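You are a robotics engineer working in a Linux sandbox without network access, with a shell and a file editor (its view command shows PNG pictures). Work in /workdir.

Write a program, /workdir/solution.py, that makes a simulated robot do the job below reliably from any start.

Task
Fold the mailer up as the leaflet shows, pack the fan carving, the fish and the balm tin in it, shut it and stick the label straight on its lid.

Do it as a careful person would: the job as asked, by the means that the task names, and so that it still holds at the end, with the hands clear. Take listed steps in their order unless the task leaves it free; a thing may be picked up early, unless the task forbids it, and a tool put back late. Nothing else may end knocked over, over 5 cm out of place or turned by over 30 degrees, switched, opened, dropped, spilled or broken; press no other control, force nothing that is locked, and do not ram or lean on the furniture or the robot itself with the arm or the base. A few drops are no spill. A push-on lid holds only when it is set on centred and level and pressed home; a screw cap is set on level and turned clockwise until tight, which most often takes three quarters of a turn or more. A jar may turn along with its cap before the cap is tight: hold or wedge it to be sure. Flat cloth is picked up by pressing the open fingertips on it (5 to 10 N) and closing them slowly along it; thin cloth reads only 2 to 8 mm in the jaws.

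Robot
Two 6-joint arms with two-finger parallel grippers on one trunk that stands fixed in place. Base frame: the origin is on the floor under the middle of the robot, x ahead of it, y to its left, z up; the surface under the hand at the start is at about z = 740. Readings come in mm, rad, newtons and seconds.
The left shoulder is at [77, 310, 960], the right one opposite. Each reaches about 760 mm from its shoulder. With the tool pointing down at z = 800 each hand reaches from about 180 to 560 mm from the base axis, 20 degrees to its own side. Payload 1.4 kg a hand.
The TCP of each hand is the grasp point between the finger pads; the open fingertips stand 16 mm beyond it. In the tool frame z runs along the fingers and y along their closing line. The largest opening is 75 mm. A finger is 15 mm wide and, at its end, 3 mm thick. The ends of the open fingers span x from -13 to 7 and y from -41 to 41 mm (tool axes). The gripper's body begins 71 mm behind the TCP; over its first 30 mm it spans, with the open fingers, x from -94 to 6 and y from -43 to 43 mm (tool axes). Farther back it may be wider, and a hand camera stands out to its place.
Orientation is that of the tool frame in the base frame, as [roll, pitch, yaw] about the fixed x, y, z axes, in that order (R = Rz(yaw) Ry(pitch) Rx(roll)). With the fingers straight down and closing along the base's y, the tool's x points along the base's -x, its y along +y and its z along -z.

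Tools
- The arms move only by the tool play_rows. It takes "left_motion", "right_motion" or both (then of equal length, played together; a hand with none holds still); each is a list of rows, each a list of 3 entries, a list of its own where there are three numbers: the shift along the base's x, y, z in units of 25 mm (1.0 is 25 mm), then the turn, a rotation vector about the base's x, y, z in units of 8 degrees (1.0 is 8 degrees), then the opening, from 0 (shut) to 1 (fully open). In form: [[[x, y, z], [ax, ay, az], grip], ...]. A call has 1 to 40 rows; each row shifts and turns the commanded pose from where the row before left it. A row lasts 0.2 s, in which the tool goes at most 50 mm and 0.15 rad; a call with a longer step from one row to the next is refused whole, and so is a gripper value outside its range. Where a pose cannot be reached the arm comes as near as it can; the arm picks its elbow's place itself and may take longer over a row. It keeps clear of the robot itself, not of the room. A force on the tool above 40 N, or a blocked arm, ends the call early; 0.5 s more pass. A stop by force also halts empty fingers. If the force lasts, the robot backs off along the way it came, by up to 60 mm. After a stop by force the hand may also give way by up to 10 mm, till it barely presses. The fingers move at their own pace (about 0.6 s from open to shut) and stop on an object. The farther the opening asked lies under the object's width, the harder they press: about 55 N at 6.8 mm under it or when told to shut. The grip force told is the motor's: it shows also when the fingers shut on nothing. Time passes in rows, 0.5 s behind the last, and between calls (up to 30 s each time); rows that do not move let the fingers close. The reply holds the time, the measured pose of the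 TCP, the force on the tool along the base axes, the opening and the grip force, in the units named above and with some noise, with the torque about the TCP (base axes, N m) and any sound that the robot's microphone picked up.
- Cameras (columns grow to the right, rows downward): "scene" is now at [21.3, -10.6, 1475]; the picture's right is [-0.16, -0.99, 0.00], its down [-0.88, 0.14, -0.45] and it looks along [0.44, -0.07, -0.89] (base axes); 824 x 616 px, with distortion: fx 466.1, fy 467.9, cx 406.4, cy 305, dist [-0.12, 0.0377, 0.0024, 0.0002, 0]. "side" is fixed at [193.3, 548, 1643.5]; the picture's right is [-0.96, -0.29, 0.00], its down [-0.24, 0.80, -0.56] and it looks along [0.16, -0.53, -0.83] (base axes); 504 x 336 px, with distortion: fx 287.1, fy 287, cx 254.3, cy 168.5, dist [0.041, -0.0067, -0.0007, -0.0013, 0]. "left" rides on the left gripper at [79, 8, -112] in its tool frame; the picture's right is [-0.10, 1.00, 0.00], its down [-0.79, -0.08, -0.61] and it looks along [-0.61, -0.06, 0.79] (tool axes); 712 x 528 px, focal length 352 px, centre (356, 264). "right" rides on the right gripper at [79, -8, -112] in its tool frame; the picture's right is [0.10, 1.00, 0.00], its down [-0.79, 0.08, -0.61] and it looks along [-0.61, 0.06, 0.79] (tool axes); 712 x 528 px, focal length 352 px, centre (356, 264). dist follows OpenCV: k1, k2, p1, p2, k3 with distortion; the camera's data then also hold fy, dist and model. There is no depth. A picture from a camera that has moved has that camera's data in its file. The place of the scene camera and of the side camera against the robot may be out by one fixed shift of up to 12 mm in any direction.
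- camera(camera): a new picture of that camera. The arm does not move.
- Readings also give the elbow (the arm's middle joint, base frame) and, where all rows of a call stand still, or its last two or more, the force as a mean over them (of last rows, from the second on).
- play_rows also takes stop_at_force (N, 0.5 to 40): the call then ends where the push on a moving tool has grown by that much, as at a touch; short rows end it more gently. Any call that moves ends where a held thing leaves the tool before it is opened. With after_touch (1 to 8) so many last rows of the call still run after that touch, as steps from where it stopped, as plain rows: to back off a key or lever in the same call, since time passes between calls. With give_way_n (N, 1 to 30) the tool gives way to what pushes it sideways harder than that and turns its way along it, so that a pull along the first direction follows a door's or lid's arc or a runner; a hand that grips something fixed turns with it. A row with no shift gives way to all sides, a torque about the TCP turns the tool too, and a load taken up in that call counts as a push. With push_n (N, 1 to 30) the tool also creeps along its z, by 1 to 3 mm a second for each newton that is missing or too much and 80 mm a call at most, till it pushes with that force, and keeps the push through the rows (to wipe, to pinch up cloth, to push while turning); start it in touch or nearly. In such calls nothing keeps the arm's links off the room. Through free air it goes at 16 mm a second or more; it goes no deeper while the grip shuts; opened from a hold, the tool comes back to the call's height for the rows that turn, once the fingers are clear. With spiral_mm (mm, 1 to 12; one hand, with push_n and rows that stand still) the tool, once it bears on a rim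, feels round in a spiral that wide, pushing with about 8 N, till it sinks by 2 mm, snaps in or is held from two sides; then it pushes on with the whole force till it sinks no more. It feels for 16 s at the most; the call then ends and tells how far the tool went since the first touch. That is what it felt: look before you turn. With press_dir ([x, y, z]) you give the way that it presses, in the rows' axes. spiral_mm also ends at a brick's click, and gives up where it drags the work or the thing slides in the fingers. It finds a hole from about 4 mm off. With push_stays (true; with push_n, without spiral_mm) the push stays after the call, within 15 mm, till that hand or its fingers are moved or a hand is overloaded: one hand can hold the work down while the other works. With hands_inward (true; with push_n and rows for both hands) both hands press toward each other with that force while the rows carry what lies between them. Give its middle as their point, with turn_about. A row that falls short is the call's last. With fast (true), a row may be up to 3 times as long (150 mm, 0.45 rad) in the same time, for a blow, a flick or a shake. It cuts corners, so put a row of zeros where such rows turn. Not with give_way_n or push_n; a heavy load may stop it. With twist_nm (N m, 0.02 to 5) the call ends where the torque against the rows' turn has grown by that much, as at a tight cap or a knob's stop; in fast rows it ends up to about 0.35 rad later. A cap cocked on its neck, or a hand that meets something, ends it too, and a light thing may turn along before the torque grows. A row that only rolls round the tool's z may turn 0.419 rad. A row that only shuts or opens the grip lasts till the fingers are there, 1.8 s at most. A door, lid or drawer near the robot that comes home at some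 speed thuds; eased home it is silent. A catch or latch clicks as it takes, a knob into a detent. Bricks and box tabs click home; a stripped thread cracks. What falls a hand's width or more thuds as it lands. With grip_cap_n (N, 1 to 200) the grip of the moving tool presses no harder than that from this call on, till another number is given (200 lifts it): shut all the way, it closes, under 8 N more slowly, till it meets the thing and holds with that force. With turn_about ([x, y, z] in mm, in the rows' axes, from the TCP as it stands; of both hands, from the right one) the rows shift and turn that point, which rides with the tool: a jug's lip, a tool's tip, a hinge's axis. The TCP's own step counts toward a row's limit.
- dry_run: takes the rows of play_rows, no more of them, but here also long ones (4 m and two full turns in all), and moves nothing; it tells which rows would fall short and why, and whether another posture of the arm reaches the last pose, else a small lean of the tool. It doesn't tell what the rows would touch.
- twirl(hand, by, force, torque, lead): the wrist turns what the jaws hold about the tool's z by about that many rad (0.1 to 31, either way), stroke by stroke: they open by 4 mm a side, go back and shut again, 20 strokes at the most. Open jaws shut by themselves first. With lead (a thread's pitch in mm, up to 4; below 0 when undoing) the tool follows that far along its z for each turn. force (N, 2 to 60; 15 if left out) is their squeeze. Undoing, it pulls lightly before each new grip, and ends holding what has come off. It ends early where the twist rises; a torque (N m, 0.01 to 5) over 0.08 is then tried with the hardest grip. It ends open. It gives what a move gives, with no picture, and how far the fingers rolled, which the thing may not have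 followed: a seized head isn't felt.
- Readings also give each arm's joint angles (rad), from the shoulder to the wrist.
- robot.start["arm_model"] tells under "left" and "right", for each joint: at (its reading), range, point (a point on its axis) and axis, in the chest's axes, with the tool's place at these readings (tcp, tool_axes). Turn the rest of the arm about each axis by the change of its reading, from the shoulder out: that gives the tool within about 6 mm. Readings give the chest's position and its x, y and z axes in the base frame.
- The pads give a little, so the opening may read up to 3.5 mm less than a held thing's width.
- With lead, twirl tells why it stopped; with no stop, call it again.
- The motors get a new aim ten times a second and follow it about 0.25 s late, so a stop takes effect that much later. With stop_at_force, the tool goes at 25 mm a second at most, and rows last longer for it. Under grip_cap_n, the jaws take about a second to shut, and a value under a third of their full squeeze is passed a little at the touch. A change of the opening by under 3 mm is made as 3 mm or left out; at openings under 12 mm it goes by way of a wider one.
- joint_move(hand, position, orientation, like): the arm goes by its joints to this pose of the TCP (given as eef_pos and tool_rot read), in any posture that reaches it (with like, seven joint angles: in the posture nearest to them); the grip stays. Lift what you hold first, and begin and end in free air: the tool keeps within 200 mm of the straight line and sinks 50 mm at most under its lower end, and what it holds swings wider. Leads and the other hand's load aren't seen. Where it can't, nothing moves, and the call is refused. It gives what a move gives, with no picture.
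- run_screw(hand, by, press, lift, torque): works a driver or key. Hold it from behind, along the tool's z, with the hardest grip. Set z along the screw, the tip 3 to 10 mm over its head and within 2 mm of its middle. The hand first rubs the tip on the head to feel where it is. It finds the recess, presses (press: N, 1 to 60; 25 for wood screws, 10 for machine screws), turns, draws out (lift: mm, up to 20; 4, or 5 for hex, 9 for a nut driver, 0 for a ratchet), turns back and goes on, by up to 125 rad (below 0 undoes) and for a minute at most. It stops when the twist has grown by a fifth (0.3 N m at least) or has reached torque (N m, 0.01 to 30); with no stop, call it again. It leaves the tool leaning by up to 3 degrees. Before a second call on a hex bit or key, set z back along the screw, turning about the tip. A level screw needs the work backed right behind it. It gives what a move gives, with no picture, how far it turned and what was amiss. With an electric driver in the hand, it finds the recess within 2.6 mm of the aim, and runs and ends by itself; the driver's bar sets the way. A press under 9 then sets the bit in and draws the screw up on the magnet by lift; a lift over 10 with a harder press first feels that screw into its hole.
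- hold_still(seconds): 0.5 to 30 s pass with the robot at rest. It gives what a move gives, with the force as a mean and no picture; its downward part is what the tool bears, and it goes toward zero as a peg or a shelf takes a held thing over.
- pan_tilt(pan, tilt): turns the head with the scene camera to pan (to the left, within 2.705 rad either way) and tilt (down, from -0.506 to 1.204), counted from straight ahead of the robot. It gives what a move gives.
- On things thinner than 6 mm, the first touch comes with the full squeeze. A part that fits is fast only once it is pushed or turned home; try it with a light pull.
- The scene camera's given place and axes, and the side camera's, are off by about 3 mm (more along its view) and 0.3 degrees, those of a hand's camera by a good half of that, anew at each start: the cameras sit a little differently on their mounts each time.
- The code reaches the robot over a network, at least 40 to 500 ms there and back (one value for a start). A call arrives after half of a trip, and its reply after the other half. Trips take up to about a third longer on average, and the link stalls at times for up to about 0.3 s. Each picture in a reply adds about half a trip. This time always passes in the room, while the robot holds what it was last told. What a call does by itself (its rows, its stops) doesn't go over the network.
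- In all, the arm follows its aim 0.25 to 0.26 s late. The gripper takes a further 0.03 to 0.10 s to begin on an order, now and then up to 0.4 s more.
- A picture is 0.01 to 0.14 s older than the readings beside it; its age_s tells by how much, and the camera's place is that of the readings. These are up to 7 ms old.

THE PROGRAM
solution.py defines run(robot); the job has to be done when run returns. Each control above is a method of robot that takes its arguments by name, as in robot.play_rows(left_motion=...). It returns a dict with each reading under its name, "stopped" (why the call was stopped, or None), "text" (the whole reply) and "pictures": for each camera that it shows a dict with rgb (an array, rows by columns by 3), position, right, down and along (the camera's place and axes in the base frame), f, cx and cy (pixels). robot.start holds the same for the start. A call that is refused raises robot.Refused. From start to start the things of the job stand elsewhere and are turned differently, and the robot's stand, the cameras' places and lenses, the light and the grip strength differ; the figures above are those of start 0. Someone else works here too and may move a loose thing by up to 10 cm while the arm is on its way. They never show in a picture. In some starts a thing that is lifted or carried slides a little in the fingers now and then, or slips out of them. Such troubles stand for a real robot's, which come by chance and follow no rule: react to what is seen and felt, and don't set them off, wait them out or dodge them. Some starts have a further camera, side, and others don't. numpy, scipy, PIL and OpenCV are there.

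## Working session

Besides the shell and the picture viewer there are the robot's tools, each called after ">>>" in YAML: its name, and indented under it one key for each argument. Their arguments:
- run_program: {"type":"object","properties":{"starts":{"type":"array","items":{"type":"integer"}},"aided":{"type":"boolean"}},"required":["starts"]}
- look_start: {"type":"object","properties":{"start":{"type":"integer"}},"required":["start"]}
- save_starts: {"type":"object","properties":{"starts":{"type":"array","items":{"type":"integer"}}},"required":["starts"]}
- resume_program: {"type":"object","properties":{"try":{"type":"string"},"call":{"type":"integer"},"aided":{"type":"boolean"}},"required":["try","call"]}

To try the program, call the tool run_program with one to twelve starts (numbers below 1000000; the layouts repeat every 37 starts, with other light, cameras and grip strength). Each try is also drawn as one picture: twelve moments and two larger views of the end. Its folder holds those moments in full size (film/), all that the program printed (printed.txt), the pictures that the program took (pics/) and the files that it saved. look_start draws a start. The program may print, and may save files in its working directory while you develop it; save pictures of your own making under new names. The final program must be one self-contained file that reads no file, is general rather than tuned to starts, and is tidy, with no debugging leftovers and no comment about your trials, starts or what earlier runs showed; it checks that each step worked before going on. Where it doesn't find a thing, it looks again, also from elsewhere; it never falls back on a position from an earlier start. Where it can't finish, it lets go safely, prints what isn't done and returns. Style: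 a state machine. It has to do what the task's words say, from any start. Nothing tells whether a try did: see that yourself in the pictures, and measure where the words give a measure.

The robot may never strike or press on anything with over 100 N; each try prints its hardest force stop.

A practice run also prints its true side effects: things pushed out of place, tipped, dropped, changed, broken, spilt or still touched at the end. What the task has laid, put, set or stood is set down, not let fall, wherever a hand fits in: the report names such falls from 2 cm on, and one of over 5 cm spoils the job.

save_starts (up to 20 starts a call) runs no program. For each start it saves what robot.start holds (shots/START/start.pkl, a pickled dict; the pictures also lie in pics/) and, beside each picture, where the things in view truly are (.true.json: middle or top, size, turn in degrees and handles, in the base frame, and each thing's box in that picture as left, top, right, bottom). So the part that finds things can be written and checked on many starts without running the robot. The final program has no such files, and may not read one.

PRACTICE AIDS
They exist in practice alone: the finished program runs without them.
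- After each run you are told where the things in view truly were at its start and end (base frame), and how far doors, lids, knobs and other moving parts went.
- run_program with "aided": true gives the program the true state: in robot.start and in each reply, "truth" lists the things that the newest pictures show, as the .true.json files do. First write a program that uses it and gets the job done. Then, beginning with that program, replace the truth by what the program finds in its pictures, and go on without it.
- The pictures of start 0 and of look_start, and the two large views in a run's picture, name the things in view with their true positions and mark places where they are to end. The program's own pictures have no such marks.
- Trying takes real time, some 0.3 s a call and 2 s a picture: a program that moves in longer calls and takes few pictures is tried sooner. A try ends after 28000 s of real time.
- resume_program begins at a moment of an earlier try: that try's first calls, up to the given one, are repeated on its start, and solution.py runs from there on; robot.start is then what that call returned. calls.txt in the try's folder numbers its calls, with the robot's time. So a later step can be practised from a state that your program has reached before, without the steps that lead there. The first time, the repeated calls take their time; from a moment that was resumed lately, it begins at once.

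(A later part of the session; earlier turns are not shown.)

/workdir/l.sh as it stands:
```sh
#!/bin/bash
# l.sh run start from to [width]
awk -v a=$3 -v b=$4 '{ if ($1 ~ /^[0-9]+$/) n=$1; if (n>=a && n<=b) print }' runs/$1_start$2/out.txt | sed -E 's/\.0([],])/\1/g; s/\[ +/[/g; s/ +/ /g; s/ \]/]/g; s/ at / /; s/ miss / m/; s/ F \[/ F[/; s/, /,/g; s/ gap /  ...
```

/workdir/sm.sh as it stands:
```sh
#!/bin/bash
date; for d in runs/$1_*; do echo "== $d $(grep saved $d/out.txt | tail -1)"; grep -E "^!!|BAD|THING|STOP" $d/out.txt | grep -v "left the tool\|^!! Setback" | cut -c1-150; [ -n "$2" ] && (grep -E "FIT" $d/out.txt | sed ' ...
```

```bash
cd /workdir && cat src/h_job.py
```

```text
# ---------------------------------------------------------------- what the robot knows of the work

SURVEY = [dict(u=10, w=60, z=130, heading=20, pitch=-10), dict(u=20, w=110, z=110, heading=85),
          dict(u=10, w=70, z=70, heading=100, roll=-20), dict(u=30, w=120, z=80, heading=65, pitch=20),
          dict(u=20, w=110, z=90, heading=40, roll=25), dict(u=10, w=90, z=80, roll=35),
          dict(u=30, w=50, z=70, pitch=15), dict(u=10, w=0, z=70, heading=-30, roll=-10, pitch=-15)]
# For each kind of hinge: the least angle that will do once it is creased, the usual one, and the largest.
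CREASED = {'inner': (22, 30, 180), 'ear': (78, 90, 120), 'front': (19, 28, 92), 'back': (0, 41, 92),
           'outer': (19, 30, 92), 'tuck': (55, 68, 110), 'wing': (85, 95, 135), 'lid': (86, 90, 92)}


class Bench:
    """The two hands, and the mailer's place and folds as last seen."""

    def __init__(self, robot):
        self.robot = robot
        self.left, self.right = self.hands = [Hand(robot, name, robot.start) for name in ('left', 'right')]
        self.left.other, self.right.other = self.right, self.left
        self.box = self.lane = self.scene_pose = None
        self.folds = dict.fromkeys(PANELS, 0.0)

    def park(self):
        for hand in self.hands:
            hand.park()

    def scene(self):
        view = View(self.robot.camera(camera='scene')['pictures']['scene'])
        if self.scene_pose:
            view.place, view.axes = self.scene_pose
        return view

    def locate_blank(self):
        view = self.scene()
        rough = search_blank(view, self.box, 130, 40, cell=3.0)
        if len(settle_view(view, rough, (8, 4, 3), [30, 30, 0, 0, 0, 5])[0]) < 80:
            raise Failed('the blank is not in sight')
        place, axes = self.scene_pose
        back = axes @ view.axes.T
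        self.box = Frame(*(place + back @ (rough.origin - view.place))[:2], rough.yaw + turn_of(back)[2])

    def survey(self, hand):
        """Learn an arm's errors from its camera's pictures of the blank."""
        sightings, misses, before = [], [], self.box
        for stance in SURVEY:
            hand.fly(Frame(np.clip(self.box.x, 310, 380), self.box.y), **stance)
            view = hand.look()
            hide_shut_fingers(view, hand.side)
            carry_view(view, search_blank(view, self.box, 60, 12, blur=2), self.box)
            if len(settle_view(view, self.box, (15, 8, 4, 3), [30, 30, 30, 8, 8, 8])[0]) > 40:
                sightings.append((view, view.place, view.axes))
                misses = fit_arm(hand, sightings)
        if sum(miss < 5 for miss in misses) < 5:
            raise Failed(f'the {hand.name} hand\'s pictures of the blank do not agree')
        hand.chain.tip = FINGERTIP + np.median([see_fingertips(view) for view, _, _ in sightings], 0)
        hand.fly(self.box, u=0, w=80, z=50, gap=8)
        hand.chain.tip[2] += touch_down(hand, CARD) - CARD + 0.5
        hand.sweep([dict(z=20), dict(z=160, w=100)])
        hand.park()
        self.locate_blank()
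        if not self.box.near(before, 2, 1):
            raise Failed('the blank has moved')

    def locate(self, *hands):
        """Find the mailer anew; the stances of the given hands, which are at it, go along. Gives the sight of it."""
        edges = Edges(self.scene(), self.box)
        edges.locate(self.folds)
        self.box = edges.frame
        for hand in hands:
            if not hand.frame.near(self.box, 25, 10):
                raise Failed('the mailer has moved')
            hand.frame = self.box
        return edges

    def measure(self, *groups, hand=None):
        """Find the mailer and the angles of some groups of hinges, with the help of a hand's camera if given."""
        sights = [self.locate()]
        if hand:
            sights.append(Edges(hand.look(), self.box, 3))
            sights[1].search(self.folds, 4, 0.7, 1.2)
        self.fit(sights, groups)

    def fit(self, sights, groups):
        for names in groups:
            choices = {name: np.arange(0, CREASED[name.split()[-1]][2], 1.5 * len(names)**2) for name in names}
            self.folds.update(fit_hinges(sights, self.folds, choices))

    def creased(self, name):
        return self.folds[name] >= CREASED[name.split()[-1]][0]

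    def until_creased(self, name, tries, hand=None):
        """Give out tries till a hinge is seen to stay folded far enough."""
        for attempt in tries:
            if self.creased(name):
                return
            yield attempt
            self.folds[name] = CREASED[name.split()[-1]][1]
            self.measure([name], hand=hand)
        if not self.creased(name):
            raise Failed(f'the {name} hinge does not stay folded')

    def seek(self, hand, name, ground, swing):
        """Look for a thing on a hand's side with the scene camera, then with that hand's camera."""
        region = Frame(450, self.lane + 200 * hand.side)
        spot = see_thing(self.scene(), name, region, ground, 330, swing)
        for w, heading in (330, 0), (240, 25), (400, -15):
            if spot is None:
                hand.fly(Frame(0, self.lane), u=290, w=w, z=200, heading=heading, gap=74)
                spot = see_thing(hand.look(), name, region, ground, 330, swing)
        return spot

    def slide_box(self, x, y):
        """Take the box by its left side to a place, and keep hold of it."""
        hold_side(self.left, self.box)
        self.box = Frame(x, y)
        self.left.carry(self.box)

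    def bring_box(self, x, y):
        if not self.box.near(Frame(x, y), 18, 5):
            self.slide_box(x, y)
            leave_side(self.left)
            self.locate()

    def locked(self, hand):
        return self.folds[hand.name + ' outer'] > 83

    def fold_side(self, hand):
        outer, top, inner = (f'{hand.name} {part}' for part in ('outer', 'top', 'inner'))
        for _ in range(3):
            for _ in self.until_creased(outer, range(3)):
                lift_side(hand, self.box, self.folds[outer], self.folds[inner])
            roll_side(hand, self.box, self.folds[outer], self.folds[inner])
            clicked = lock_side(hand)
            leave_side(hand)
            if not clicked:
                self.fit([Edges(self.scene(), self.box)], [[outer, inner]])
            if clicked or self.locked(hand):
                self.folds.update({outer: 90, top: 80, inner: 100}, front=89.5, back=89.5)
                return
            self.locate()
        raise Failed(f'the {hand.name} side does not lock')


# ---------------------------------------------------------------- the state machine

class Job(Bench):
    """The states of the job. Each does one step, checks it, and gives the state that follows."""

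    def __init__(self, robot):
        super().__init__(robot)
        self.packed, self.labelled, self.setbacks = set(), False, 0

    def advance(self, state):
        try:
            return state()
        except (Failed, self.robot.Refused) as trouble:
            print(f'Setback in {state.__name__}: {trouble}')
            self.setbacks += 1
            return self.recover if self.setbacks < 9 else self.finish

    def find_blank(self):
        """Find the blank, and take the scene camera's sight of it as the measure of all places."""
        self.park()
        for pan, tilt in (-0.1, 1.08), (-0.4, 1.0), (0.3, 1.0):
            self.robot.pan_tilt(pan=pan, tilt=tilt)
            view = self.scene()
            self.box = search_blank(view, Frame(350, 400 * pan), 240, 60, cell=3.0)
            if len(settle_view(view, self.box, (8, 4, 3), [30, 30, 8, 0.3, 0.3, 5])[0]) > 110:
                self.scene_pose, self.lane = (view.place, view.axes), self.box.y
                return self.survey_arms
        raise Failed('the blank is not in sight')

    def survey_arms(self):
        for hand in self.hands:
            if not hand.surveyed:
                self.survey(hand)
                hand.surveyed = True
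        return self.square_blank

    def square_blank(self):
        """Lay the blank square to the robot, where both hands reach all its flaps."""
        goal = Frame(np.clip(self.box.x, 303, 345), self.lane + 5)
        for _ in range(4):
            if not self.box.near(goal, 15, 5):
                drag(self.hands, self.box, goal)
                self.box = goal
                self.locate()
        if not self.box.near(goal, 30, 10):
            raise Failed('the blank does not slide')
        return self.crease_flaps

    def crease_flaps(self):
        """Crease the inner wall and the ears of each side while the other hand holds the blank down."""
        for hand in self.right, self.left:
            holder = hand.other
            inner, front, back = (f'{hand.name} {flap}' for flap in ('inner', 'front ear', 'back ear'))
            if all(map(self.creased, (inner, front, back))):
                continue
            hand.fly(self.box, u=0, w=200, z=110)
            holder.fly(self.box, u=-15, w=48, z=90, heading=85, pitch=30, gap=74)
            press_down(holder, 20, (0, -4))
            self.locate()
            for force in self.until_creased(inner, (15, 18, 12) * 2, hand):
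                start_side(hand, self.box, force)
            for _ in self.until_creased(front, range(4), hand):
                crease_ear(hand, self.box, -84, self.folds[front])
            hand.go(u=0, w=170, z=105, pitch=0)
            holder.sweep([dict(push=NO_PUSH), dict(z=20), dict(u=45)])
            press_down(holder, 20, (0, -4))
            self.locate()
            for _ in self.until_creased(back, range(4), hand):
                crease_ear(hand, self.box, 88, self.folds[back])
            holder.sweep([dict(push=NO_PUSH), dict(z=90), dict(w=120), dict(w=180, z=130, heading=20, pitch=0)])
        return self.raise_back

    def raise_back(self):
        """Lift the back wall by its left ear, and hand it over to the right hand."""
        left, right, wall = self.left, self.right, self.folds['back']
        self.locate()
        grip_back_ear(left, self.box, wall, max(6, wall - 30))
        turn_back_wall(left, (wall, 0), (max(wall, 20), 2))
        self.box = Frame(np.clip(self.box.x, 345, 374), self.lane + 10)
        left.carry(self.box)
        turn_back_wall(left, (max(wall, 20), 2), (42, 1))
        self.folds['back'] = 41
        self.locate()
        grip_back_ear(right, self.box, 41, 3)
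        leave_back_ear(left)
        self.box = Frame(374, self.lane + 20)
        right.carry(self.box)
        return self.raise_front

    def raise_front(self):
        self.locate()
        self.left.fly(self.box, u=-102, w=60, z=100, heading=90, pitch=16, gap=30)
        for _ in self.until_creased('front', range(3), self.left):
            tip_box(self.right)
        self.right.go(push=(-2, 0, -8), speed=3, **on_back_ear(45, 7))
        self.folds['back'] = 45
        self.locate(self.left)
        raise_front_wall(self.left, self.folds['front'])
        self.folds['front'] = 88
        return self.pin_ears

    def pin_ears(self):
        """Take both right ears in the right hand, which so holds the front and the back wall upright."""
        left, right = self.left, self.right
        self.locate(right)
        right.go(push=NO_PUSH)
        turn_back_wall(right, (45, 0), (70, 0))
        self.folds['back'] = 89
        for heading, slack in (0, 4.5), (2.5, 4.5), (-2.5, 4.5), (1, 7), (-1.5, 10), (-4.5, 20), (4.5, 20):
            if pin_front_ear(right, heading, slack):
                left.go(gap=24, settle=2)
                self.measure(['front'], hand=left)
                if self.folds['front'] > 85:
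                    break
                left.go(gap=0)
            right.sweep([dict(push=NO_PUSH, **on_back_ear(88, 46)), on_back_ear(70, 32)], speed=12)
        else:
            raise Failed('the front ear does not go between the fingers')
        left.go(gap=40)
        left.sweep([dict(z=110), dict(w=150, z=130, gap=0)])
        self.measure(['front'])
        if self.folds['front'] < 80:
            raise Failed('the front wall does not stand')
        return self.lock_left_side

    def lock_left_side(self):
        self.fold_side(self.left)
        self.right.go(gap=16, push=NO_PUSH)
        self.right.sweep([dict(u=20, z=90, pitch=42), dict(u=-15, w=200, z=150, pitch=12)])
        return self.lock_right_side

    def lock_right_side(self):
        self.locate()
        self.slide_box(368, self.lane + 90)
        self.left.go(push=(0, 0, -10))
        self.locate()
        self.fold_side(self.right)
        self.right.park()
        leave_side(self.left)
        return self.pack

    def pack(self):
        self.locate()
        self.bring_box(350, max(self.lane + 20, -110))
        self.park()
        spots = {name: self.seek(self.left, name, BOARD, 180) for name in GOODS if name not in self.packed}
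        for name, spot in spots.items():
            if spot is None:
                raise Failed(f'the {name} is not in sight')
            if not self.holds(spot):
                self.fetch(name, spot)
            self.packed.add(name)
        return self.check_packing

    def holds(self, spot):
        return all(np.abs(self.box.local(spot.origin)[:2]) < (HALF_DEPTH, EAR_HINGE))

    def fetch(self, name, spot):
        """Take a thing that was seen at a frame, after a closer look, and lay it in the box."""
        for _ in range(3):
            grasp = Frame(spot.x, spot.y, (spot.yaw + 25) % 180 - 25)
            hover(self.left, name, grasp)
            seen = see_thing(self.left.look(), name, spot, BOARD, 120, 20)
            if seen is None:
                break
            if seen.near(spot, 25, 15):
                hold = GOODS[name][1] * cos(grasp.yaw - spot.yaw)
                pick(self.left, name, seen.moved(0, 0, grasp.yaw - spot.yaw), hold)
                self.locate()
                return lay(self.left, name, self.box, hold)
            spot = seen
        raise Failed(f'the {name} is not where it was')

    def check_packing(self):
        self.park()
        view = self.locate().view
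        for name in GOODS:
            spot = see_thing(view, name, self.box.moved(80, 150, 0), CARD, 330, 180)
            if spot and not self.holds(spot):
                self.packed.remove(name)
                raise Failed(f'the {name} is not in the box')
        return self.crease_lid

    def crease_lid(self):
        """Crease the tuck flap and the wings, each while the other hand holds the lid."""
        left, right = self.left, self.right
        self.bring_box(352, np.clip(self.lane + 60, -45, 20))
        wing_is_flat = self.folds['left wing'] < 15
        (hold_lid if wing_is_flat else fold_wing)(left, self.box)
        left.go(push=(-2, 0, -3))
        self.locate()
        for _ in self.until_creased('tuck', range(3)):
            if self.folds['tuck'] < 25:
                start_tuck(right, self.box)
                self.folds['tuck'] = 35
                self.locate()
            fold_tuck(right, self.box, 0, 132)
            right.go(settle=5)
            leave_tuck(right)
        fold_wing(right, self.box)
        right.go(push=(-1, 0, -5))
        if wing_is_flat:
            left.go(gap=30, push=NO_PUSH)
            left.go(w=190, z=165)
            self.folds['right wing'] = 175
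            self.locate()
            fold_wing(left, self.box)
            left.go(settle=16)
        for hand in self.hands:
            leave_wing(hand)
            self.folds[hand.name + ' wing'] = CREASED['wing'][1]
        self.measure(['left wing'], ['right wing'])
        if not (self.creased('left wing') and self.creased('right wing')):
            raise Failed('the wings do not stay folded')
        return self.shut_lid

    def shut_lid(self):
        right, lid = self.right, self.folds['lid']
        if lid < 60:
            fold_tuck(right, self.box, lid, 110)
            lower_lid(right, lid)
        else:
            right.fly(self.box, u=-10, w=5, z=170, heading=90, pitch=42, gap=70, finger=OUTER)
        press_lid(right)
        self.park()
        self.folds.update(lid=90, tuck=90)
        self.measure(['lid'])
        if not self.creased('lid'):
            raise Failed('the lid does not stay shut')
        return self.stick_label

    def stick_label(self):
        left, right = self.left, self.right
        label = self.seek(right, 'label', FEEDER, 45)
        if label is None:
            raise Failed('the label is not in sight')
        if self.holds(label):
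            reach_label(left, label)
            return self.press_label
        right.fly(label, u=-70, w=0, z=120, heading=90, roll=-55, gap=16)
        label = see_thing(right.look(), 'label', label, FEEDER, 30, 15)
        if label is None:
            raise Failed('the label is not where it was')
        take_label(right, label)
        right.fly(self.box.moved(*LABEL_PLACE), u=-15, w=0, z=165, heading=90, roll=-60)
        hanging = right.frame.moved(12, 0, 0).sloped(146, 33)
        label = see_thing(self.locate().view, 'label', hanging, 0, 20, 20)
        if label is None:
            raise Failed('the label is not in the fingers')
        spot = self.box.moved(*LABEL_PLACE)
        lay_label(right, spot.moved(0, 0, hanging.yaw - label.yaw).moved(0, -hanging.local(label.origin)[1], 0))
        reach_label(left, spot)
        free_label(right)
        right.park()
        return self.press_label

    def press_label(self):
        rub_label(self.left)
        self.park()
        label = see_thing(self.locate().view, 'label', self.box, LID_TOP, 70, 30)
        if label is None:
            raise Failed('the label is not on the lid')
        self.labelled = label.near(self.box.moved(*LABEL_PLACE), 20, 8)
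        return self.finish

    def recover(self):
        """Clear the hands, see how far the mailer is folded, and go on from there."""
        for hand in self.hands:
            if not hand.parked:
                let_go(hand)
        self.park()
        if not self.scene_pose:
            return self.find_blank
        if not self.right.surveyed:
            self.locate_blank()
            return self.survey_arms
        loose = [[hand.name + ' outer', hand.name + ' inner'] for hand in self.hands if not self.locked(hand)]
        loose += [[['lid'], ['tuck'], ['left wing'], ['right wing']], [], [['back'], ['front']]][len(loose)]
        self.fit([Edges(self.scene(), self.box)], loose)
        self.measure(*loose)
        if not self.locked(self.left):
            return self.square_blank if self.folds['back'] < 6 else self.raise_back
        if not self.locked(self.right):
            return self.lock_right_side
        if len(self.packed) < len(GOODS):
            return self.pack
        if self.folds['lid'] < 20 and not all(map(self.creased, ('tuck', 'left wing', 'right wing'))):
            return self.crease_lid
        return self.stick_label if self.creased('lid') else self.shut_lid

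    def finish(self):
        for hand in self.hands:
            if not hand.parked:
                with suppress(Failed, self.robot.Refused):
                    let_go(hand)
                    hand.park()
        steps = {'folding the mailer': all(map(self.locked, self.hands)),
                 **{f'packing the {name}': name in self.packed for name in GOODS},
                 'shutting the lid': self.creased('lid'), 'sticking the label on straight': self.labelled}
        undone = [step for step, done in steps.items() if not done]
        print('Not done: ' + ', '.join(undone) if undone else 'The mailer is packed, shut and labelled.')


def run(robot):
    job = Job(robot)
    state = job.find_blank
    while state:
        state = job.advance(state)
```

```bash
cd /workdir && ./sm.sh 082 | cut -c1-130; ls runs/082_start0 | grep -v "^c\|state" 
```

```text
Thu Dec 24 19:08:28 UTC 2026
== runs/082_start0 == saved 735 -> recover t897
577 FIT right outer=72/90 BADFIT; right inner=168/91 BADFIT;
578 FIT right outer=72/90 BADFIT; right inner=168/91 BADFIT;
  STOP 645 stopped in row 10 (right hand): the force on the tool passed its limit at 54 N (the readings are from after the stop); 
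662 FIT right outer=84/90; right inner=36/86 BADFIT;
663 FIT right outer=48/90 BADFIT; right inner=126/86 BADFIT;
  STOP 735 stopped in row 13 (right hand): the force on the tool passed its limit at 41 N (the readings are from after the stop); 
!! too many
== runs/082_start12 == saved 762 -> recover t884
388 FIT left outer=18/0?; left inner=24/31 BADFIT; right outer=18/-0 BADFIT; right inner=0/32 BADFIT; back=2/20?; front=86/47?;
389 LOC 369 -41 -2 moved [2.5 2.7] err [-4.9  0.1 -0.4] [36] BADLOC
389 FIT left outer=0/0?; left inner=54/31 BADFIT; right outer=18/-0 BADFIT; right inner=0/32 BADFIT; back=2/20?; front=84/47?;
424 LOC 349 -55 1 moved [4.  4.5] err [-5.   1.5 -0.1] [29, 29] BADLOC
527 LOC 370 -46 1 moved [10.5  0. ] err [ 7.5 -2.  -0.4] [32] BADLOC
555 LOC 371 -45 2 moved [10.7  0.5] err [ 9.9 -1.8 -0.4] [26, 25] BADLOC
574 FIT left outer=0/0?; left inner=120/24 BADFIT;
625 FIT left outer=6/0?; left inner=30/24 BADFIT; right outer=0/3; right inner=102/27 BADFIT; back=62/36?; front=44/53?;
626 LOC 350 -50 6 moved [-9.2 -5. ] err [ 2.5 -0.1  2.1] [33] BADLOC
626 FIT left outer=6/0?; left inner=18/24; right outer=36/3 BADFIT; right inner=6/27 BADFIT; back=51/36?; front=51/53?;
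653 LOC 361 -57 3 moved [-13.3 -13.4] err [-2.9 -4.  -0. ] [27, 27] BADLOC
658 LOC 354 -58 3 moved [-7.2  0. ] err [-10.8  -3.9  -0. ] [23, 23] BADLOC
!! too many
== runs/082_start17 == saved 612 -> recover t669
  STOP 594 stopped in row 3 (right hand): the force on the tool passed its limit at 48 N (the readings are from after the stop); t
611 FIT right outer=42/90 BADFIT; right inner=126/114 BADFIT;
612 LOC 368 24 -1 moved [0. 0.] err [-33.5 401.2  13.3] [8, 13] BADLOC
!! too many
== runs/082_start19 == saved 786 -> recover t892
  STOP 668 stopped in row 1 (right hand): the force on the tool passed its limit at 45 N (the readings are from after the stop); t
  STOP 736 stopped in row 15 (right hand): the force on the tool passed its limit at 42 N (the readings are from after the stop); 
  STOP 786 stopped in row 3 (right hand): the force on the tool passed its limit at 40 N (the readings are from after the stop); t
!! too many
== runs/082_start20 == saved 800 -> recover t1052
116 FIT right inner=44/37 BADFIT;
427 LOC 366 -153 1 moved [-2.7 -1. ] err [ 0.6 -4.2 -1. ] [47] BADLOC
   THING fan carving [ -6.9 -46. ] yaw 89.6 tilt 0 [743.0, 759.0] 
   THING fish [3.6 8.8] yaw 88.6 tilt 0 [743.0, 760.0] 
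   THING balm tin [ 2.7 50.8] yaw -1.4 tilt 0 [743.0, 759.0] 
771 FIT lid=12/-1?; tuck=3/59?; left wing=88/8?; right wing=126/104 BADFIT;
772 FIT lid=12/-1?; tuck=3/59?; left wing=112/8?; right wing=3/104 BADFIT;
791 FIT lid=12/2?; tuck=2/59?; left wing=112/8?; right wing=78/103 BADFIT;
!! too many
== runs/082_start21 == saved 812 -> recover t916
   THING fan carving [ -4.8 -46.9] yaw 90.0 tilt 0 [743.0, 759.0] 
   THING fish [ 1.2 10. ] yaw 89.0 tilt 0 [743.0, 760.0] 
   THING balm tin [-1.1 52. ] yaw -3.0 tilt 0 [743.0, 759.0] 
766 FIT left wing=98/101; right wing=40/104 BADFIT;
803 FIT lid=57/-0?; tuck=68/69?; left wing=12/103?; right wing=60/103 BADFIT;
804 FIT lid=0/-0?; tuck=68/69?; left wing=116/103?; right wing=24/103 BADFIT;
!! too many
== runs/082_start22 == saved 132 -> recover t126
  STOP 112 stopped in row 1 (left hand): the force on the tool passed its limit at 40 N (the readings are from after the stop); th
129 FIT left outer=54/0 BADFIT; left inner=96/-0 BADFIT; right outer=0/-0?; right inner=0/0; back=81/0?; front=60/0?;
130 LOC 362 29 -5 moved [0. 0.] err [14.2 -6.1 -3.1] [16, 14] BADLOC
131 FIT left outer=12/0 BADFIT; left inner=0/-0; right outer=0/-0?; right inner=0/0; back=81/0?; front=60/0?;
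132 LOC 362 29 -5 moved [0. 0.] err [14.2 -6.1 -3.1] [17, 17] BADLOC
!! too many
== runs/082_start23 == saved 745 -> recover t683
  STOP 289 stopped in row 9 (left hand): the force on the tool passed its limit at 54 N (the readings are from after the stop); th
!! too many
== runs/082_start26 == saved 610 -> recover t636
!! too many
== runs/082_start3 == saved 711 -> recover t751
571 FIT left outer=54/52?; left inner=114/76 BADFIT;
591 FIT left outer=36/17?; left inner=114/76 BADFIT;
611 FIT left outer=18/-0?; left inner=114/75 BADFIT;
629 FIT left outer=30/-0?; left inner=102/75?; right outer=24/0 BADFIT; right inner=18/34 BADFIT; back=42/38?; front=44/53 BADFIT;
630 FIT left outer=30/-0?; left inner=102/75?; right outer=6/0; right inner=30/34; back=38/38?; front=39/53 BADFIT;
  STOP 679 stopped in row 2 (right hand): the force on the tool passed its limit at 50 N (the readings are from after the stop); t
696 FIT left outer=12/16?; left inner=120/75?; right outer=0/0; right inner=12/34 BADFIT; back=63/41?; front=27/53 BADFIT;
697 LOC 369 -143 -0 moved [-2.5  2.3] err [12.  -3.3  2. ] [27, 27] BADLOC
697 FIT left outer=12/16?; left inner=120/75?; right outer=0/0; right inner=30/34; back=62/41?; front=28/53 BADFIT;
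698 LOC 367 -142 -0 moved [-2.   0.8] err [10.  -2.6  2. ] [28, 28] BADLOC
!! too many
== runs/082_start31 == saved 661 -> recover t678
467 LOC 371 -34 2 moved [1.5 0.3] err [0.8 3.2 1.8] [46] BADLOC
!! too many
== runs/082_start8 == saved 723 -> recover t909
   THING fan carving [ -7.8 -43.9] yaw 88.0 tilt 0 [743.0, 759.0] 
   THING fish [ 2.2 10. ] yaw 89.0 tilt 0 [743.0, 760.0] 
   THING balm tin [ 0.9 49. ] yaw -1.0 tilt 0 [743.0, 759.0] 
673 FIT lid=16/-1?; tuck=34/72?; left wing=134/0 BADFIT; right wing=122/0 BADFIT;
674 FIT lid=20/-1?; tuck=33/72?; left wing=132/0 BADFIT; right wing=82/0 BADFIT;
693 FIT lid=84/2?; tuck=21/71?; left wing=132/2 BADFIT; right wing=57/0?;
694 LOC 419 23 13 moved [54.1  3.8] err [77.4 -2.6 -0.3] [13, 22] BADLOC
694 FIT lid=58/2?; tuck=110/71?; left wing=75/2 BADFIT; right wing=0/0?;
!! too many
film
film.png
log.pkl
out.txt
pics
printed.txt
solution.py
```

```bash
cd /workdir && ./l.sh 082 0 440 520
```

```text
441 lock_left_side r t557 [-14.1 199.6 147.8] m[0.9 -0.4 -2.2] F[-1.9 0.2 -0.3] p12 g16.2 | [362,-102,741] -87.0 0 Lbe=90 Lfe=90 Li=99 Lo=90 Lt=80 Rfe=89 Ri=37
== saved 441 -> lock_right_side t557
442 LOC 370 -104 2 moved [-1.2 0.7] err [-0.5 0.6 0.1] [47] 
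444 hold_side* l t560 [-25.7 94.8 114.4] m[-0.7 -0.2 -0.6] F[-3.9 6.1 -0.3] p18 g34.2 | [362,-102,741] -87.0 0 F=90 Lbe=90 Lfe=90 Li=99 Lo=90 Lt=80 Ri=37
446 hold_side l t563 [-26.3 95.9 41.8] m[-1.3 0.9 -0.2] F[0.4 0.7 2.3] p18 g34.2 | [362,-102,741] -87.0 0 B=89 F=90 Lbe=90 Lfe=90 Li=99 Lo=90 Lt=80 Ri=37
448 hold_side l t564 [-26. 94.4 41.1] m[-1. -0.6 -0.9] F[1.8 -2.2 4.5] p18 g8.7 | [362,-103,741] -87.0 0 B=89 F=90 Lbe=90 Lfe=90 Li=100 Lo=90 Lt=80 Ri=37
450 slide_box* l t567 [-25.4 93.6 41.4] m[-0.4 -1.4 -0.6] F[2.9 -3.4 -0.9] p18 g8.7 | [359,-36,742] -90.0 0 B=89 F=90 Lbe=90 Lfe=90 Li=100 Lo=90 Lt=80 Ri=37
452 lock_right_side l t568 [-26.2 94.6 40.1] m[-1.2 -0.4 -1.9] F[0.9 -2.5 8.1] p18 g8.7 | [358,-36,742] -90.0 0 B=89 F=90 Lbe=90 Lfe=90 Li=100 Lo=90 Lt=80 Ri=37
453 LOC 367 -38 0 moved [-1.3 -4.] err [-0.7 0. 0.6] [46] 
455 lift_side* r t572 [-16.8 269.4 112.2] m[-1.8 1.4 -2.8] F[-0.7 1.2 1.8] p14 g70.2 | [359,-36,742] -90.0 0 B=89 F=90 Lbe=90 Lfe=90 Li=100 Lo=90 Lt=80 Ri=37
457 lift_side r t576 [-16. 205. 38.2] m[-1. 1.1 -2.7] F[1.4 -0.8 -2.9] p14 g70.2 | [359,-36,742] -90.0 1 F=90 Lbe=90 Lfe=90 Li=100 Lo=90 Lt=80 Rfe=89 Ri=42 Ro=4 Rt=2
459 lift_side r t578 [-16.1 201.8 41.3] m[-1.1 -2.2 0.4] F[-3.6 3.3 1.7] p14 g2.1 | [359,-36,743] -90.0 1 F=90 Lbe=90 Lfe=90 Li=100 Lo=90 Lt=80 Rfe=89 Ri=45 Ro=4 Rt=3
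461 lift_side r t583 [-18. 105.4 121.9] m[-3. 4. -2.3] F[-0.2 -5.2 -2.1] p27 g2.1 | [355,-38,745] -92.0 2 Lbe=90 Lfe=90 Li=100 Lo=90 Lt=80 Rfe=89 Ri=24 Ro=78
463 lift_side r t585 [-18.3 104.4 121.9] m[-3.3 3. -2.3] F[-2. -2.9 -0.3] p28 g40.2 | [356,-38,744] -92.0 1 F=90 Lbe=90 Lfe=90 Li=101 Lo=90 Lt=80 Rfe=89 Ri=40 Rt=2
465 lift_side r t588 [-16.2 237.9 146.5] m[-1.2 2.9 -3.5] F[-1.4 1.2 -1.5] p30 g40.2 | [356,-38,743] -91.0 1 B=89 F=90 Lbe=90 Lfe=90 Li=101 Lo=90 Lt=79 Ri=38 Rt=1
466 LOC 366 -37 -1 moved [-1. 1.3] err [0.1 2.8 0.9] [49] 
466 FIT right outer=33/78?;
468 roll_side* r t592 [-6.6 234.3 152.3] m[-1.6 0.5 -2.7] F[-2.9 3.7 0.] p23 g30.0 | [356,-37,743] -91.0 1 B=89 F=90 Lbe=90 Lfe=90 Li=101 Lo=90 Lt=79 Ri=38 Rt=1
470 roll_side r t597 [1.5 63.9 100.6] m[-3.5 -0.4 -2.4] F[-0.8 -1. 1.2] p44 g60.0 | [358,-36,743] -90.0 1 Lbe=90 Lfe=90 Li=101 Lo=90 Lt=79 Rbe=92 Rfe=90 Ri=61 Ro=90 Rt=7
 NEAR 472 right card 7 step 18/24 finger right inner
472 roll_side r t603 [7. 69.6 32.2] m[2. 1.5 -0.1] F[-2. -0.3 6.3] p42 g32.1 | [358,-35,742] -90.0 0 Lbe=90 Lfe=90 Li=102 Lo=90 Lt=78 Rbe=90 Rfe=90 Ri=140 Ro=90 Rt=10
 STOP 474 stopped in row 4 (right hand): the held thing left the tool; the commanded pose is now the measured one
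478 lock_side r t610 [7.6 90.2 26.4] m[2.6 0.2 1.4] F[0.3 0.8 5.2] p43 g20.4 | [359,-35,741] -90.0 0 Lbe=90 Lfe=90 Li=102 Lo=90 Lt=78 Rbe=90 Rfe=90 Ri=129 Ro=90 Rt=37
480 lock_side r t612 [7.6 94.9 26.3] m[2.6 -0.1 1.3] F[1.6 0.2 -3.5] p43 g8.1 | [359,-34,742] -90.0 0 Lbe=90 Lfe=90 Li=102 Lo=90 Lt=78 Rbe=90 Rfe=90 Ri=123 Ro=90 Rt=56
482 lock_side r t614 [7.3 94.6 26.1] m[2.3 -0.4 1.1] F[-1.2 -3.1 -0.2] p43 g9.3 | [359,-34,742] -90.0 0 Lbe=90 Lfe=90 Li=102 Lo=90 Lt=78 Rbe=90 Rfe=90 Ri=121 Ro=90 Rt=58
484 lock_side r t617 [5.8 95.6 17.9] m[0.8 0.6 -0.1] F[-2.9 -1.6 25.1] p43 g9.3 | [359,-34,741] -90.0 0 Lbe=90 Lfe=90 Li=102 Lo=90 Lt=78 Rbe=90 Rfe=90 Ri=106 Ro=90 Rt=74
 SHORT 485 right lean 0 right hand would fall short: row 1 (row 1: the arm would meet the robot's body; short by 5.0 mm and 0.017 rad; no clear posture reaches the last pose f
487 lock_side r t619 [2.5 94.5 15.] m[-2.5 -0.5 -3.] F[2.1 0.2 7.] p38 g9.6 | [359,-34,741] -90.0 0 Lbe=90 Lfe=90 Li=102 Lo=90 Lt=78 Rbe=90 Rfe=90 Ri=104 Ro=90 Rt=77
 SHORT 488 right lean 0 right hand would fall short: row 1 (row 1: the arm would meet the robot's body; short by 8.0 mm and 0.052 rad; no clear posture reaches the last pose f
 SHORT 489 right lean 3 right hand would fall short: row 1 (row 1: the arm would meet the robot's body; short by 4.0 mm and 0.017 rad; no clear posture reaches the last pose f
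491 lock_side r t621 [-1.2 94.9 11.3] m[-6.2 -0.1 -6.7] F[1.7 -0.1 8.9] p35 g9.3 | [358,-34,741] -90.0 0 Lbe=90 Lfe=90 Li=102 Lo=90 Lt=78 Rbe=90 Rfe=90 Ri=104 Ro=90 Rt=76
 SHORT 492 right lean 0 right hand would fall short: row 1 (row 1: the arm would meet the robot's body; short by 8.0 mm and 0.087 rad; no clear posture reaches the last pose f
 SHORT 493 right lean 3 right hand would fall short: row 1 (row 1: the arm would meet the robot's body; short by 3.0 mm and 0.052 rad; no clear posture reaches the last pose f
 SHORT 494 right lean 6 right hand would fall short: row 1 (row 1: the arm would meet the robot's body; short by 4.0 mm and 0.017 rad; no clear posture reaches the last pose f
496 lock_side r t624 [-7.5 96.3 8.] m[-12.5 1.3 -10.] F[1.9 0.9 3.9] p29 g9.3 | [358,-34,741] -90.0 0 Lbe=90 Lfe=90 Li=102 Lo=90 Lt=78 Rbe=90 Rfe=90 Ri=109 Ro=90 Rt=71
 SHORT 497 right lean 0 right hand would fall short: row 2 (row 2: the arm would meet the robot's body; short by 5.0 mm and 0.07 rad; no clear posture reaches the last pose fr
 SHORT 498 right lean 3 right hand would fall short: row 1 (row 1: the arm would meet the robot's body; short by 6.0 mm and 0.07 rad; no clear posture reaches the last pose fr
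500 lock_side r t626 [-8.9 95.5 7.6] m[-13.9 0.5 -10.4] F[6.8 0. 10.4] p30 g9.3 | [357,-35,742] -90.0 0 Lbe=90 Lfe=90 Li=102 Lo=90 Lt=78 Rbe=90 Rfe=90 Ri=101 Ro=90 Rt=80
 SHORT 501 right lean 0 right hand would fall short: row 1 (row 1: the arm would meet the robot's body; short by 14.0 mm and 0.07 rad; no clear posture reaches the last pose f
 SHORT 502 right lean 3 right hand would fall short: row 1 (row 1: the arm would meet the robot's body; short by 8.0 mm and 0.035 rad; no clear posture reaches the last pose f
 SHORT 503 right lean 6 right hand would fall short: row 1 (row 1: the arm would meet the robot's body; short by 4.0 mm and 0.017 rad; no clear posture reaches the last pose f
505 lock_side r t629 [-13.4 96.7 5.1] m[-18.4 1.7 -12.9] F[1.6 -0.1 4.9] p26 g9.6 | [356,-35,741] -91.0 0 Lbe=90 Lfe=90 Li=102 Lo=90 Lt=78 Rbe=90 Rfe=90 Ri=101 Ro=90 Rt=79
 SHORT 506 right lean 0 right hand would fall short: row 1 (row 1: the arm would meet the robot's body; short by 11.0 mm and 0.122 rad; no clear posture reaches the last pose 
 SHORT 507 right lean 3 right hand would fall short: row 1 (row 1: the arm would meet the robot's body; short by 8.0 mm and 0.087 rad; no clear posture reaches the last pose f
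 SHORT 508 right lean 6 right hand would fall short: row 1 (row 1: the arm would meet the robot's body; short by 3.0 mm and 0.035 rad; no clear posture reaches the last pose f
510 lock_side r t632 [-15.3 97.1 4.5] m[-20.3 2.1 -13.5] F[2.4 1.7 6.5] p25 g9.3 | [356,-35,741] -91.0 0 Lbe=90 Lfe=90 Li=102 Lo=90 Lt=78 Rbe=90 Rfe=90 Ri=101 Ro=90 Rt=79
 SHORT 511 right lean 0 right hand would fall short: row 1 (row 1: the arm would meet the robot's body; short by 13.0 mm and 0.14 rad; no clear posture reaches the last pose f
 SHORT 512 right lean 3 right hand would fall short: row 1 (row 1: the arm would meet the robot's body; short by 9.0 mm and 0.087 rad; no clear posture reaches the last pose f
 SHORT 513 right lean 6 right hand would fall short: row 1 (row 1: the arm would meet the robot's body; short by 6.0 mm and 0.07 rad; no clear posture reaches the last pose fr
515 lock_side r t635 [-16.2 96.4 4.1] m[-21.2 1.4 -13.9] F[2.2 0.1 8.7] p25 g9.3 | [356,-35,741] -91.0 0 Lbe=90 Lfe=90 Li=102 Lo=90 Lt=78 Rbe=90 Rfe=90 Ri=101 Ro=90 Rt=79
517 lock_side r t636 [-7.1 97.3 12.6] m[-12.1 2.3 -5.4] F[-0.5 -1.8 16.2] p37 g9.9 | [354,-36,742] -92.0 0 Lbe=90 Lfe=90 Li=102 Lo=90 Lt=78 Rbe=90 Rfe=90 Ri=92 Ro=90 Rt=89
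519 lock_side r t639 [-1.3 91.4 14.8] m[-6.3 -3.6 -3.2] F[1.1 1.2 5.4] p38 g60.3 | [355,-36,742] -91.0 0 Lbe=90 Lfe=90 Li=102 Lo=90 Lt=78 Rbe=90 Rfe=90 Ri=90 Ro=90 Rt=89
```

```bash
cd /workdir && for s in 0 3 8 12 17 19 20 21 22 23 26 31; do echo "== $s"; grep -E "SHORT" runs/082_start$s/out.txt | sed -E 's/ +SHORT ([0-9]+) (.)[a-z]+ lean ([0-9]+).*: (the arm would meet the robot.s body|[^;:]*); short by ([0-9.]+) mm and ([0-9.]+) rad.*/\1\2\3:\5/' | cut -c1-60| tr '\n' ' ' | cut -c1-400; echo; grep "^!! Setback" runs/082_start$s/out.txt | cut -c1-120; done; grep SHORT runs/082_start0/out.txt | head -1
```

```text
== 0
88r0:16.0 89r0:12.0 90r0:4.0 122r0:15.0 123r0:12.0 124r0:4.0 228l0:7.0 485r0:5.0 488r0:8.0 489r3:4.0 492r0:8.0 493r3:3.0 494r6:4.0 497r0:5.0 498r3:6.0 501r0:14.0 502r3:8.0 503r6:4.0 506r0:11.0 507r3:8.0 508r6:3.0 511r0:13.0 512r3:9.0 513r6:6.0 609r0:5.0 612r0:9.0 613r3:5.0 616r0:9.0 617r3:4.0 618r6:4.0 621r0:10.0 622r3:6.0 625r0:14.0 626r3:8.0 627r6:4.0 692r0:5.0 693r3:3.0 696r0:8.0 699r0:10.0 700

!! Setback in lock_right_side: the right outer hinge does not stay folded
!! Setback in lock_right_side: stopped in row 10 (right hand): the force on the tool passed its limit at 54 N (the readi
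!! Setback in lock_right_side: stopped in row 13 (right hand): the force on the tool passed its limit at 41 N (the readi
== 3

!! Setback in lock_left_side: the left side does not lock
!! Setback in pin_ears: stopped in row 2 (right hand): the force on the tool passed its limit at 50 N (the readings are 
!! Setback in raise_back: the mailer is not in sight
== 8
88r0:7.0 89r0:4.0 193l0:7.0 

!! Setback in crease_lid: the tuck flap does not fold
!! Setback in crease_lid: the folded wing is not between the fingers
!! Setback in shut_lid: the lid does not stay shut
== 12
724l0:7.0 725l3:5.0 728l0:11.0 729l3:9.0 730l6:2.0 731l10:5.0 734l0:1.0 735l3:1.0 736l6:1.0 737l10:2.0 742l0:2.0 743l3:3.0 744l6:3.0 747l0:3.0 748l3:5.0 749l6:5.0 750l10:5.0 753l0:1.0 754l3:1.0 755l6:2.0 758l0:5.0 759l3:10.0 760l6:10.0 761l10:8.0 762l15:4.0 

!! Setback in raise_front: the front wall is not between the fingers
!! Setback in lock_left_side: the left outer hinge does not stay folded
!! Setback in lock_left_side: a move is out of the left arm's reach
== 17
441l0:3.0 480l0:3.0 523l0:3.0 

!! Setback in lock_left_side: the left side does not lock
!! Setback in lock_right_side: stopped in row 3 (right hand): the force on the tool passed its limit at 48 N (the readin
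!! Setback in recover: the mailer is not in sight
== 19
97l0:25.0 98l3:15.0 329l0:8.0 330l0:8.0 

!! Setback in lock_right_side: stopped in row 1 (right hand): the force on the tool passed its limit at 45 N (the readin
!! Setback in lock_right_side: stopped in row 15 (right hand): the force on the tool passed its limit at 42 N (the readi
!! Setback in lock_right_side: stopped in row 3 (right hand): the force on the tool passed its limit at 40 N (the readin
== 20

!! Setback in crease_lid: the folded wing is not between the fingers
!! Setback in crease_lid: the folded wing is not between the fingers
!! Setback in crease_lid: the side of the box is not between the fingers
== 21
99l0:19.0 157r0:4.0 158r0:4.0 262l0:8.0 468l0:4.0 471l0:6.0 

!! Setback in crease_lid: the wings do not stay folded
!! Setback in crease_lid: the folded wing is not between the fingers
!! Setback in crease_lid: the side of the box is not between the fingers
== 22

!! Setback in square_blank: stopped in row 1 (left hand): the force on the tool passed its limit at 40 N (the readings a
!! Setback in recover: the mailer is not in sight
!! Setback in recover: the mailer is not in sight
== 23

!! Setback in crease_flaps: the right inner hinge does not stay folded
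!! Setback in crease_flaps: stopped in row 9 (left hand): the force on the tool passed its limit at 54 N (the readings a
!! Setback in raise_front: the front wall is not between the fingers
== 26

!! Setback in pack: stopped in row 3 (left hand): the held thing left the tool; the commanded pose is now the measured o
!! Setback in pack: the fish is not between the fingers
!! Setback in pack: the fish is not between the fingers
== 31
425l0:6.0 426l3:5.0 

!! Setback in pack: the fish is not between the fingers
!! Setback in pack: stopped in row 3 (left hand): the held thing left the tool; the commanded pose is now the measured o
!! Setback in pack: the fish is not between the fingers
  SHORT 88 right lean 0 right hand would fall short: row 2 (row 2: the arm would meet the robot's body; short by 16.0 mm and 0.0 rad; no clear posture reaches the last pose from here; it does with the tool turned by [-0.209, 0.157, 0.0] rad about the bas
```

```bash
cd /workdir && ./l.sh 082 19 578 615 150; ./l.sh 082 17 412 440 150 | grep -v SHORT
```

```text
578 roll_side* r t635 [-5.7 234.7 151.8] m[-0.7 0.7 -3.2] F[-4.5 1.1 1.3] p23 g30.1 | [372,114,743] -92.0 1 B=89 F=90 Lbe=90 Lfe=90 Li=101 Lo=90 Lt=79
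580 roll_side r t641 [2.8 64.4 101.2] m[-2.2 0.1 -1.8] F[-2.8 -4.2 4.5] p44 g59.9 | [373,115,742] -91.0 1 Lbe=90 Lfe=90 Li=102 Lo=90 Lt=79 Rbe=92 Rfe=
 NEAR 582 right card 8 step 17/24 finger right inner
582 roll_side r t647 [6. 67.7 31.2] m[1. -0.4 -1.2] F[-1.8 -3. 3.3] p43 g34.6 | [374,116,742] -90.0 0 Lbe=90 Lfe=90 Li=102 Lo=90 Lt=78 Rbe=90 Rfe=90 R
 STOP 584 stopped in row 4 (right hand): the held thing left the tool; the commanded pose is now the measured one
588 lock_side r t653 [7.4 90.3 26.7] m[2.4 0.3 1.7] F[-1.8 -4.2 4.5] p43 g22.1 | [374,118,742] -90.0 0 Lbe=90 Lfe=90 Li=102 Lo=90 Lt=78 Rbe=90 Rfe=90 
590 lock_side r t654 [7.1 94.4 25.8] m[2.1 -0.6 0.8] F[-1.6 -0.6 -2.] p43 g8.1 | [374,119,742] -90.0 0 Lbe=90 Lfe=90 Li=102 Lo=90 Lt=78 Rbe=90 Rfe=90 
592 lock_side r t656 [7.1 94.7 25.8] m[2.1 -0.3 0.8] F[2.7 4.7 -2.7] p43 g9.2 | [374,119,742] -90.0 0 Lbe=90 Lfe=90 Li=102 Lo=90 Lt=78 Rbe=90 Rfe=90 R
 NEAR 594 right card 7 step 0/9 finger right top
594 lock_side r t659 [5.3 97.5 16.5] m[0.3 2.5 -1.5] F[-3.7 -2.5 27.3] p42 g9.2 | [374,119,742] -90.0 0 Lbe=90 Lfe=90 Li=102 Lo=90 Lt=78 Rbe=90 Rfe=90
 NEAR 596 right card 7 step 0/3 finger right front ear
596 lock_side r t660 [3.8 99.3 14.5] m[-1.2 4.3 -3.5] F[-1.4 -0.8 28.3] p42 g9.2 | [374,119,742] -90.0 0 Lbe=90 Lfe=90 Li=102 Lo=90 Lt=78 Rbe=90 Rfe=9
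 NEAR 598 right card 7 step 0/3 finger right front ear
598 lock_side r t662 [3.6 99.9 13.1] m[-1.4 4.9 -4.9] F[-2.4 0.3 27.3] p42 g9.4 | [374,119,742] -90.0 0 Lbe=90 Lfe=90 Li=102 Lo=90 Lt=78 Rbe=90 Rfe=90
600 lock_side r t663 [2.3 101. 10.7] m[-2.7 6. -7.3] F[-0.7 0.8 28.4] p41 g9.4 | [374,119,741] -90.0 0 Lbe=90 Lfe=90 Li=102 Lo=90 Lt=78 Rbe=90 Rfe=90 
602 lock_side r t665 [1.5 101. 9.7] m[-3.5 6. -8.3] F[-2.1 -1.1 31.4] p41 g9.4 | [374,119,741] -90.0 0 Lbe=90 Lfe=90 Li=102 Lo=90 Lt=78 Rbe=90 Rfe=90 
604 lock_side r t666 [1.6 101.7 9.4] m[-3.4 6.7 -8.6] F[-1.8 -0.6 31.6] p41 g9.4 | [374,119,741] -90.0 0 Lbe=90 Lfe=90 Li=102 Lo=90 Lt=78 Rbe=90 Rfe=9
606 lock_side r t668 [0.7 101.4 8.4] m[-4.3 6.4 -9.6] F[-3.3 -3.1 35.6] p41 g9.4 | [374,119,741] -90.0 0 Lbe=90 Lfe=90 Li=102 Lo=90 Lt=78 Rbe=90 Rfe=9
608 lock_side r t669 [6.4 95.6 17.4] m[1.4 0.6 -0.6] F[-0.5 2.9 16.6] p42 g9.4 | [374,119,741] -90.0 0 Lbe=90 Lfe=90 Li=102 Lo=90 Lt=78 Rbe=90 Rfe=90 
610 lock_side r t672 [6. 81.3 18.3] m[1. -13.7 0.3] F[-1.1 3.2 10.9] p42 g60.1 | [374,119,741] -90.0 0 Lbe=90 Lfe=90 Li=102 Lo=90 Lt=78 Rbe=90 Rfe=90 
612 lock_side r t674 [7.8 94.7 109.9] m[2.8 -0.3 -0.1] F[-1.6 0.2 -1.6] p31 g60.5 | [374,119,741] -90.0 0 Lbe=90 Lfe=90 Li=102 Lo=90 Lt=78 Rfe=90 Ri=9
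614 leave_side r t675 [4.8 97.5 109.4] m[-0.2 2.5 -0.6] F[3. 5.1 -0.8] p30 g26.5 | [374,119,741] -90.0 0 Lbe=90 Lfe=90 Li=102 Lo=90 Lt=78 Rfe=90 Ri=92
412 roll_side* l t445 [-2.5 233.7 152.9] m[2.5 1.5 -2.1] F[-3.9 -2.4 -0.3] p24 g30.1 | [363,-48,744] -88.0 1 B=89 F=91 Li=31 Rbe=93 Rfe=94 Ri=30 Ro=1 
414 roll_side l t450 [4. 65.7 98.6] m[-1. 1.4 -4.4] F[0.1 1.4 4.6] p44 g59.5 | [363,-48,744] -88.0 1 Lbe=90 Lfe=91 Li=56 Lo=90 Lt=10 Rbe=93 Rfe=94 Ro=
 NEAR 416 left card 8 step 20/24 finger left inner
416 roll_side l t456 [9.4 67.3 33.3] m[4.4 -0.9 0.9] F[-0.7 -1. 3.5] p43 g34.2 | [363,-48,743] -88.0 1 Lbe=90 Lfe=90 Li=139 Lo=90 Lt=9 Rbe=93 Rfe=94 R
 STOP 418 stopped in row 4 (left hand): the held thing left the tool; the commanded pose is now the measured one
422 lock_side l t462 [9. 89.2 27.7] m[4. -0.8 2.7] F[1.4 -1.9 1.3] p43 g22.4 | [363,-48,742] -88.0 1 Lbe=90 Lfe=90 Li=131 Lo=90 Lt=32 Rbe=93 Rfe=93 Ro
424 lock_side l t463 [8.2 95.1 26.9] m[3.2 0.1 1.9] F[1.9 -4.3 -0.5] p43 g8.0 | [362,-48,742] -88.0 0 Lbe=90 Lfe=90 Li=124 Lo=90 Lt=56 Rbe=93 Rfe=93 R
426 lock_side l t465 [8.4 95.2 26.9] m[3.4 0.2 1.9] F[2.7 -4.4 -0.4] p43 g9.6 | [362,-48,742] -88.0 0 Lbe=90 Lfe=90 Li=121 Lo=90 Lt=57 Rbe=93 Rfe=93 R
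 NEAR 428 left card 8 step 0/9 finger left top
428 lock_side l t467 [7.6 97.5 17.3] m[2.6 2.5 -0.7] F[-2.1 0.8 23.3] p43 g9.0 | [362,-49,742] -88.0 0 Lbe=90 Lfe=90 Li=116 Lo=90 Lt=64 Rbe=93 Rfe=93 
430 lock_side l t469 [6.9 97. 16.1] m[1.9 2. -1.9] F[-2. 2.5 25.8] p43 g9.3 | [362,-49,742] -88.0 0 Lbe=90 Lfe=90 Li=109 Lo=90 Lt=71 Rbe=93 Rfe=93 Ro=
432 lock_side l t470 [5.7 99.7 14.3] m[0.7 4.7 -3.7] F[-0.3 -0.7 26.] p42 g9.3 | [362,-49,742] -88.0 0 Lbe=90 Lfe=90 Li=104 Lo=90 Lt=76 Rbe=93 Rfe=93 
 NEAR 434 left card 8 step 0/3 finger left top
434 lock_side l t472 [4.3 100. 12.2] m[-0.7 5. -5.8] F[0.1 -1.5 25.7] p42 g9.3 | [362,-49,742] -88.0 0 Lbe=90 Lfe=90 Li=100 Lo=90 Lt=80 Rbe=93 Rfe=93 
 NEAR 436 left card 8 step 0/3 finger left top
436 lock_side l t473 [3.4 100.1 11.3] m[-1.6 5.1 -6.7] F[1.7 -1.9 26.] p42 g9.3 | [362,-49,742] -88.0 0 Lbe=90 Lfe=90 Li=100 Lo=90 Lt=80 Rbe=93 Rfe=93
 NEAR 438 left card 8 step 0/3 finger left top
438 lock_side l t474 [3. 100.6 10.2] m[-2. 5.6 -7.8] F[1. -1.4 26.5] p42 g9.3 | [362,-49,742] -88.0 0 Lbe=90 Lfe=90 Li=100 Lo=90 Lt=80 Rbe=93 Rfe=93 R
 NEAR 440 left card 8 step 0/3 finger left top
440 lock_side l t476 [3.3 101.2 9.4] m[-1.7 6.2 -8.6] F[-1.9 1.7 31.7] p42 g9.3 | [362,-49,742] -88.0 0 Lbe=90 Lfe=90 Li=100 Lo=90 Lt=80 Rbe=93 Rfe=93
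 NEAR 442 left card 8 step 0/3 finger left top
```

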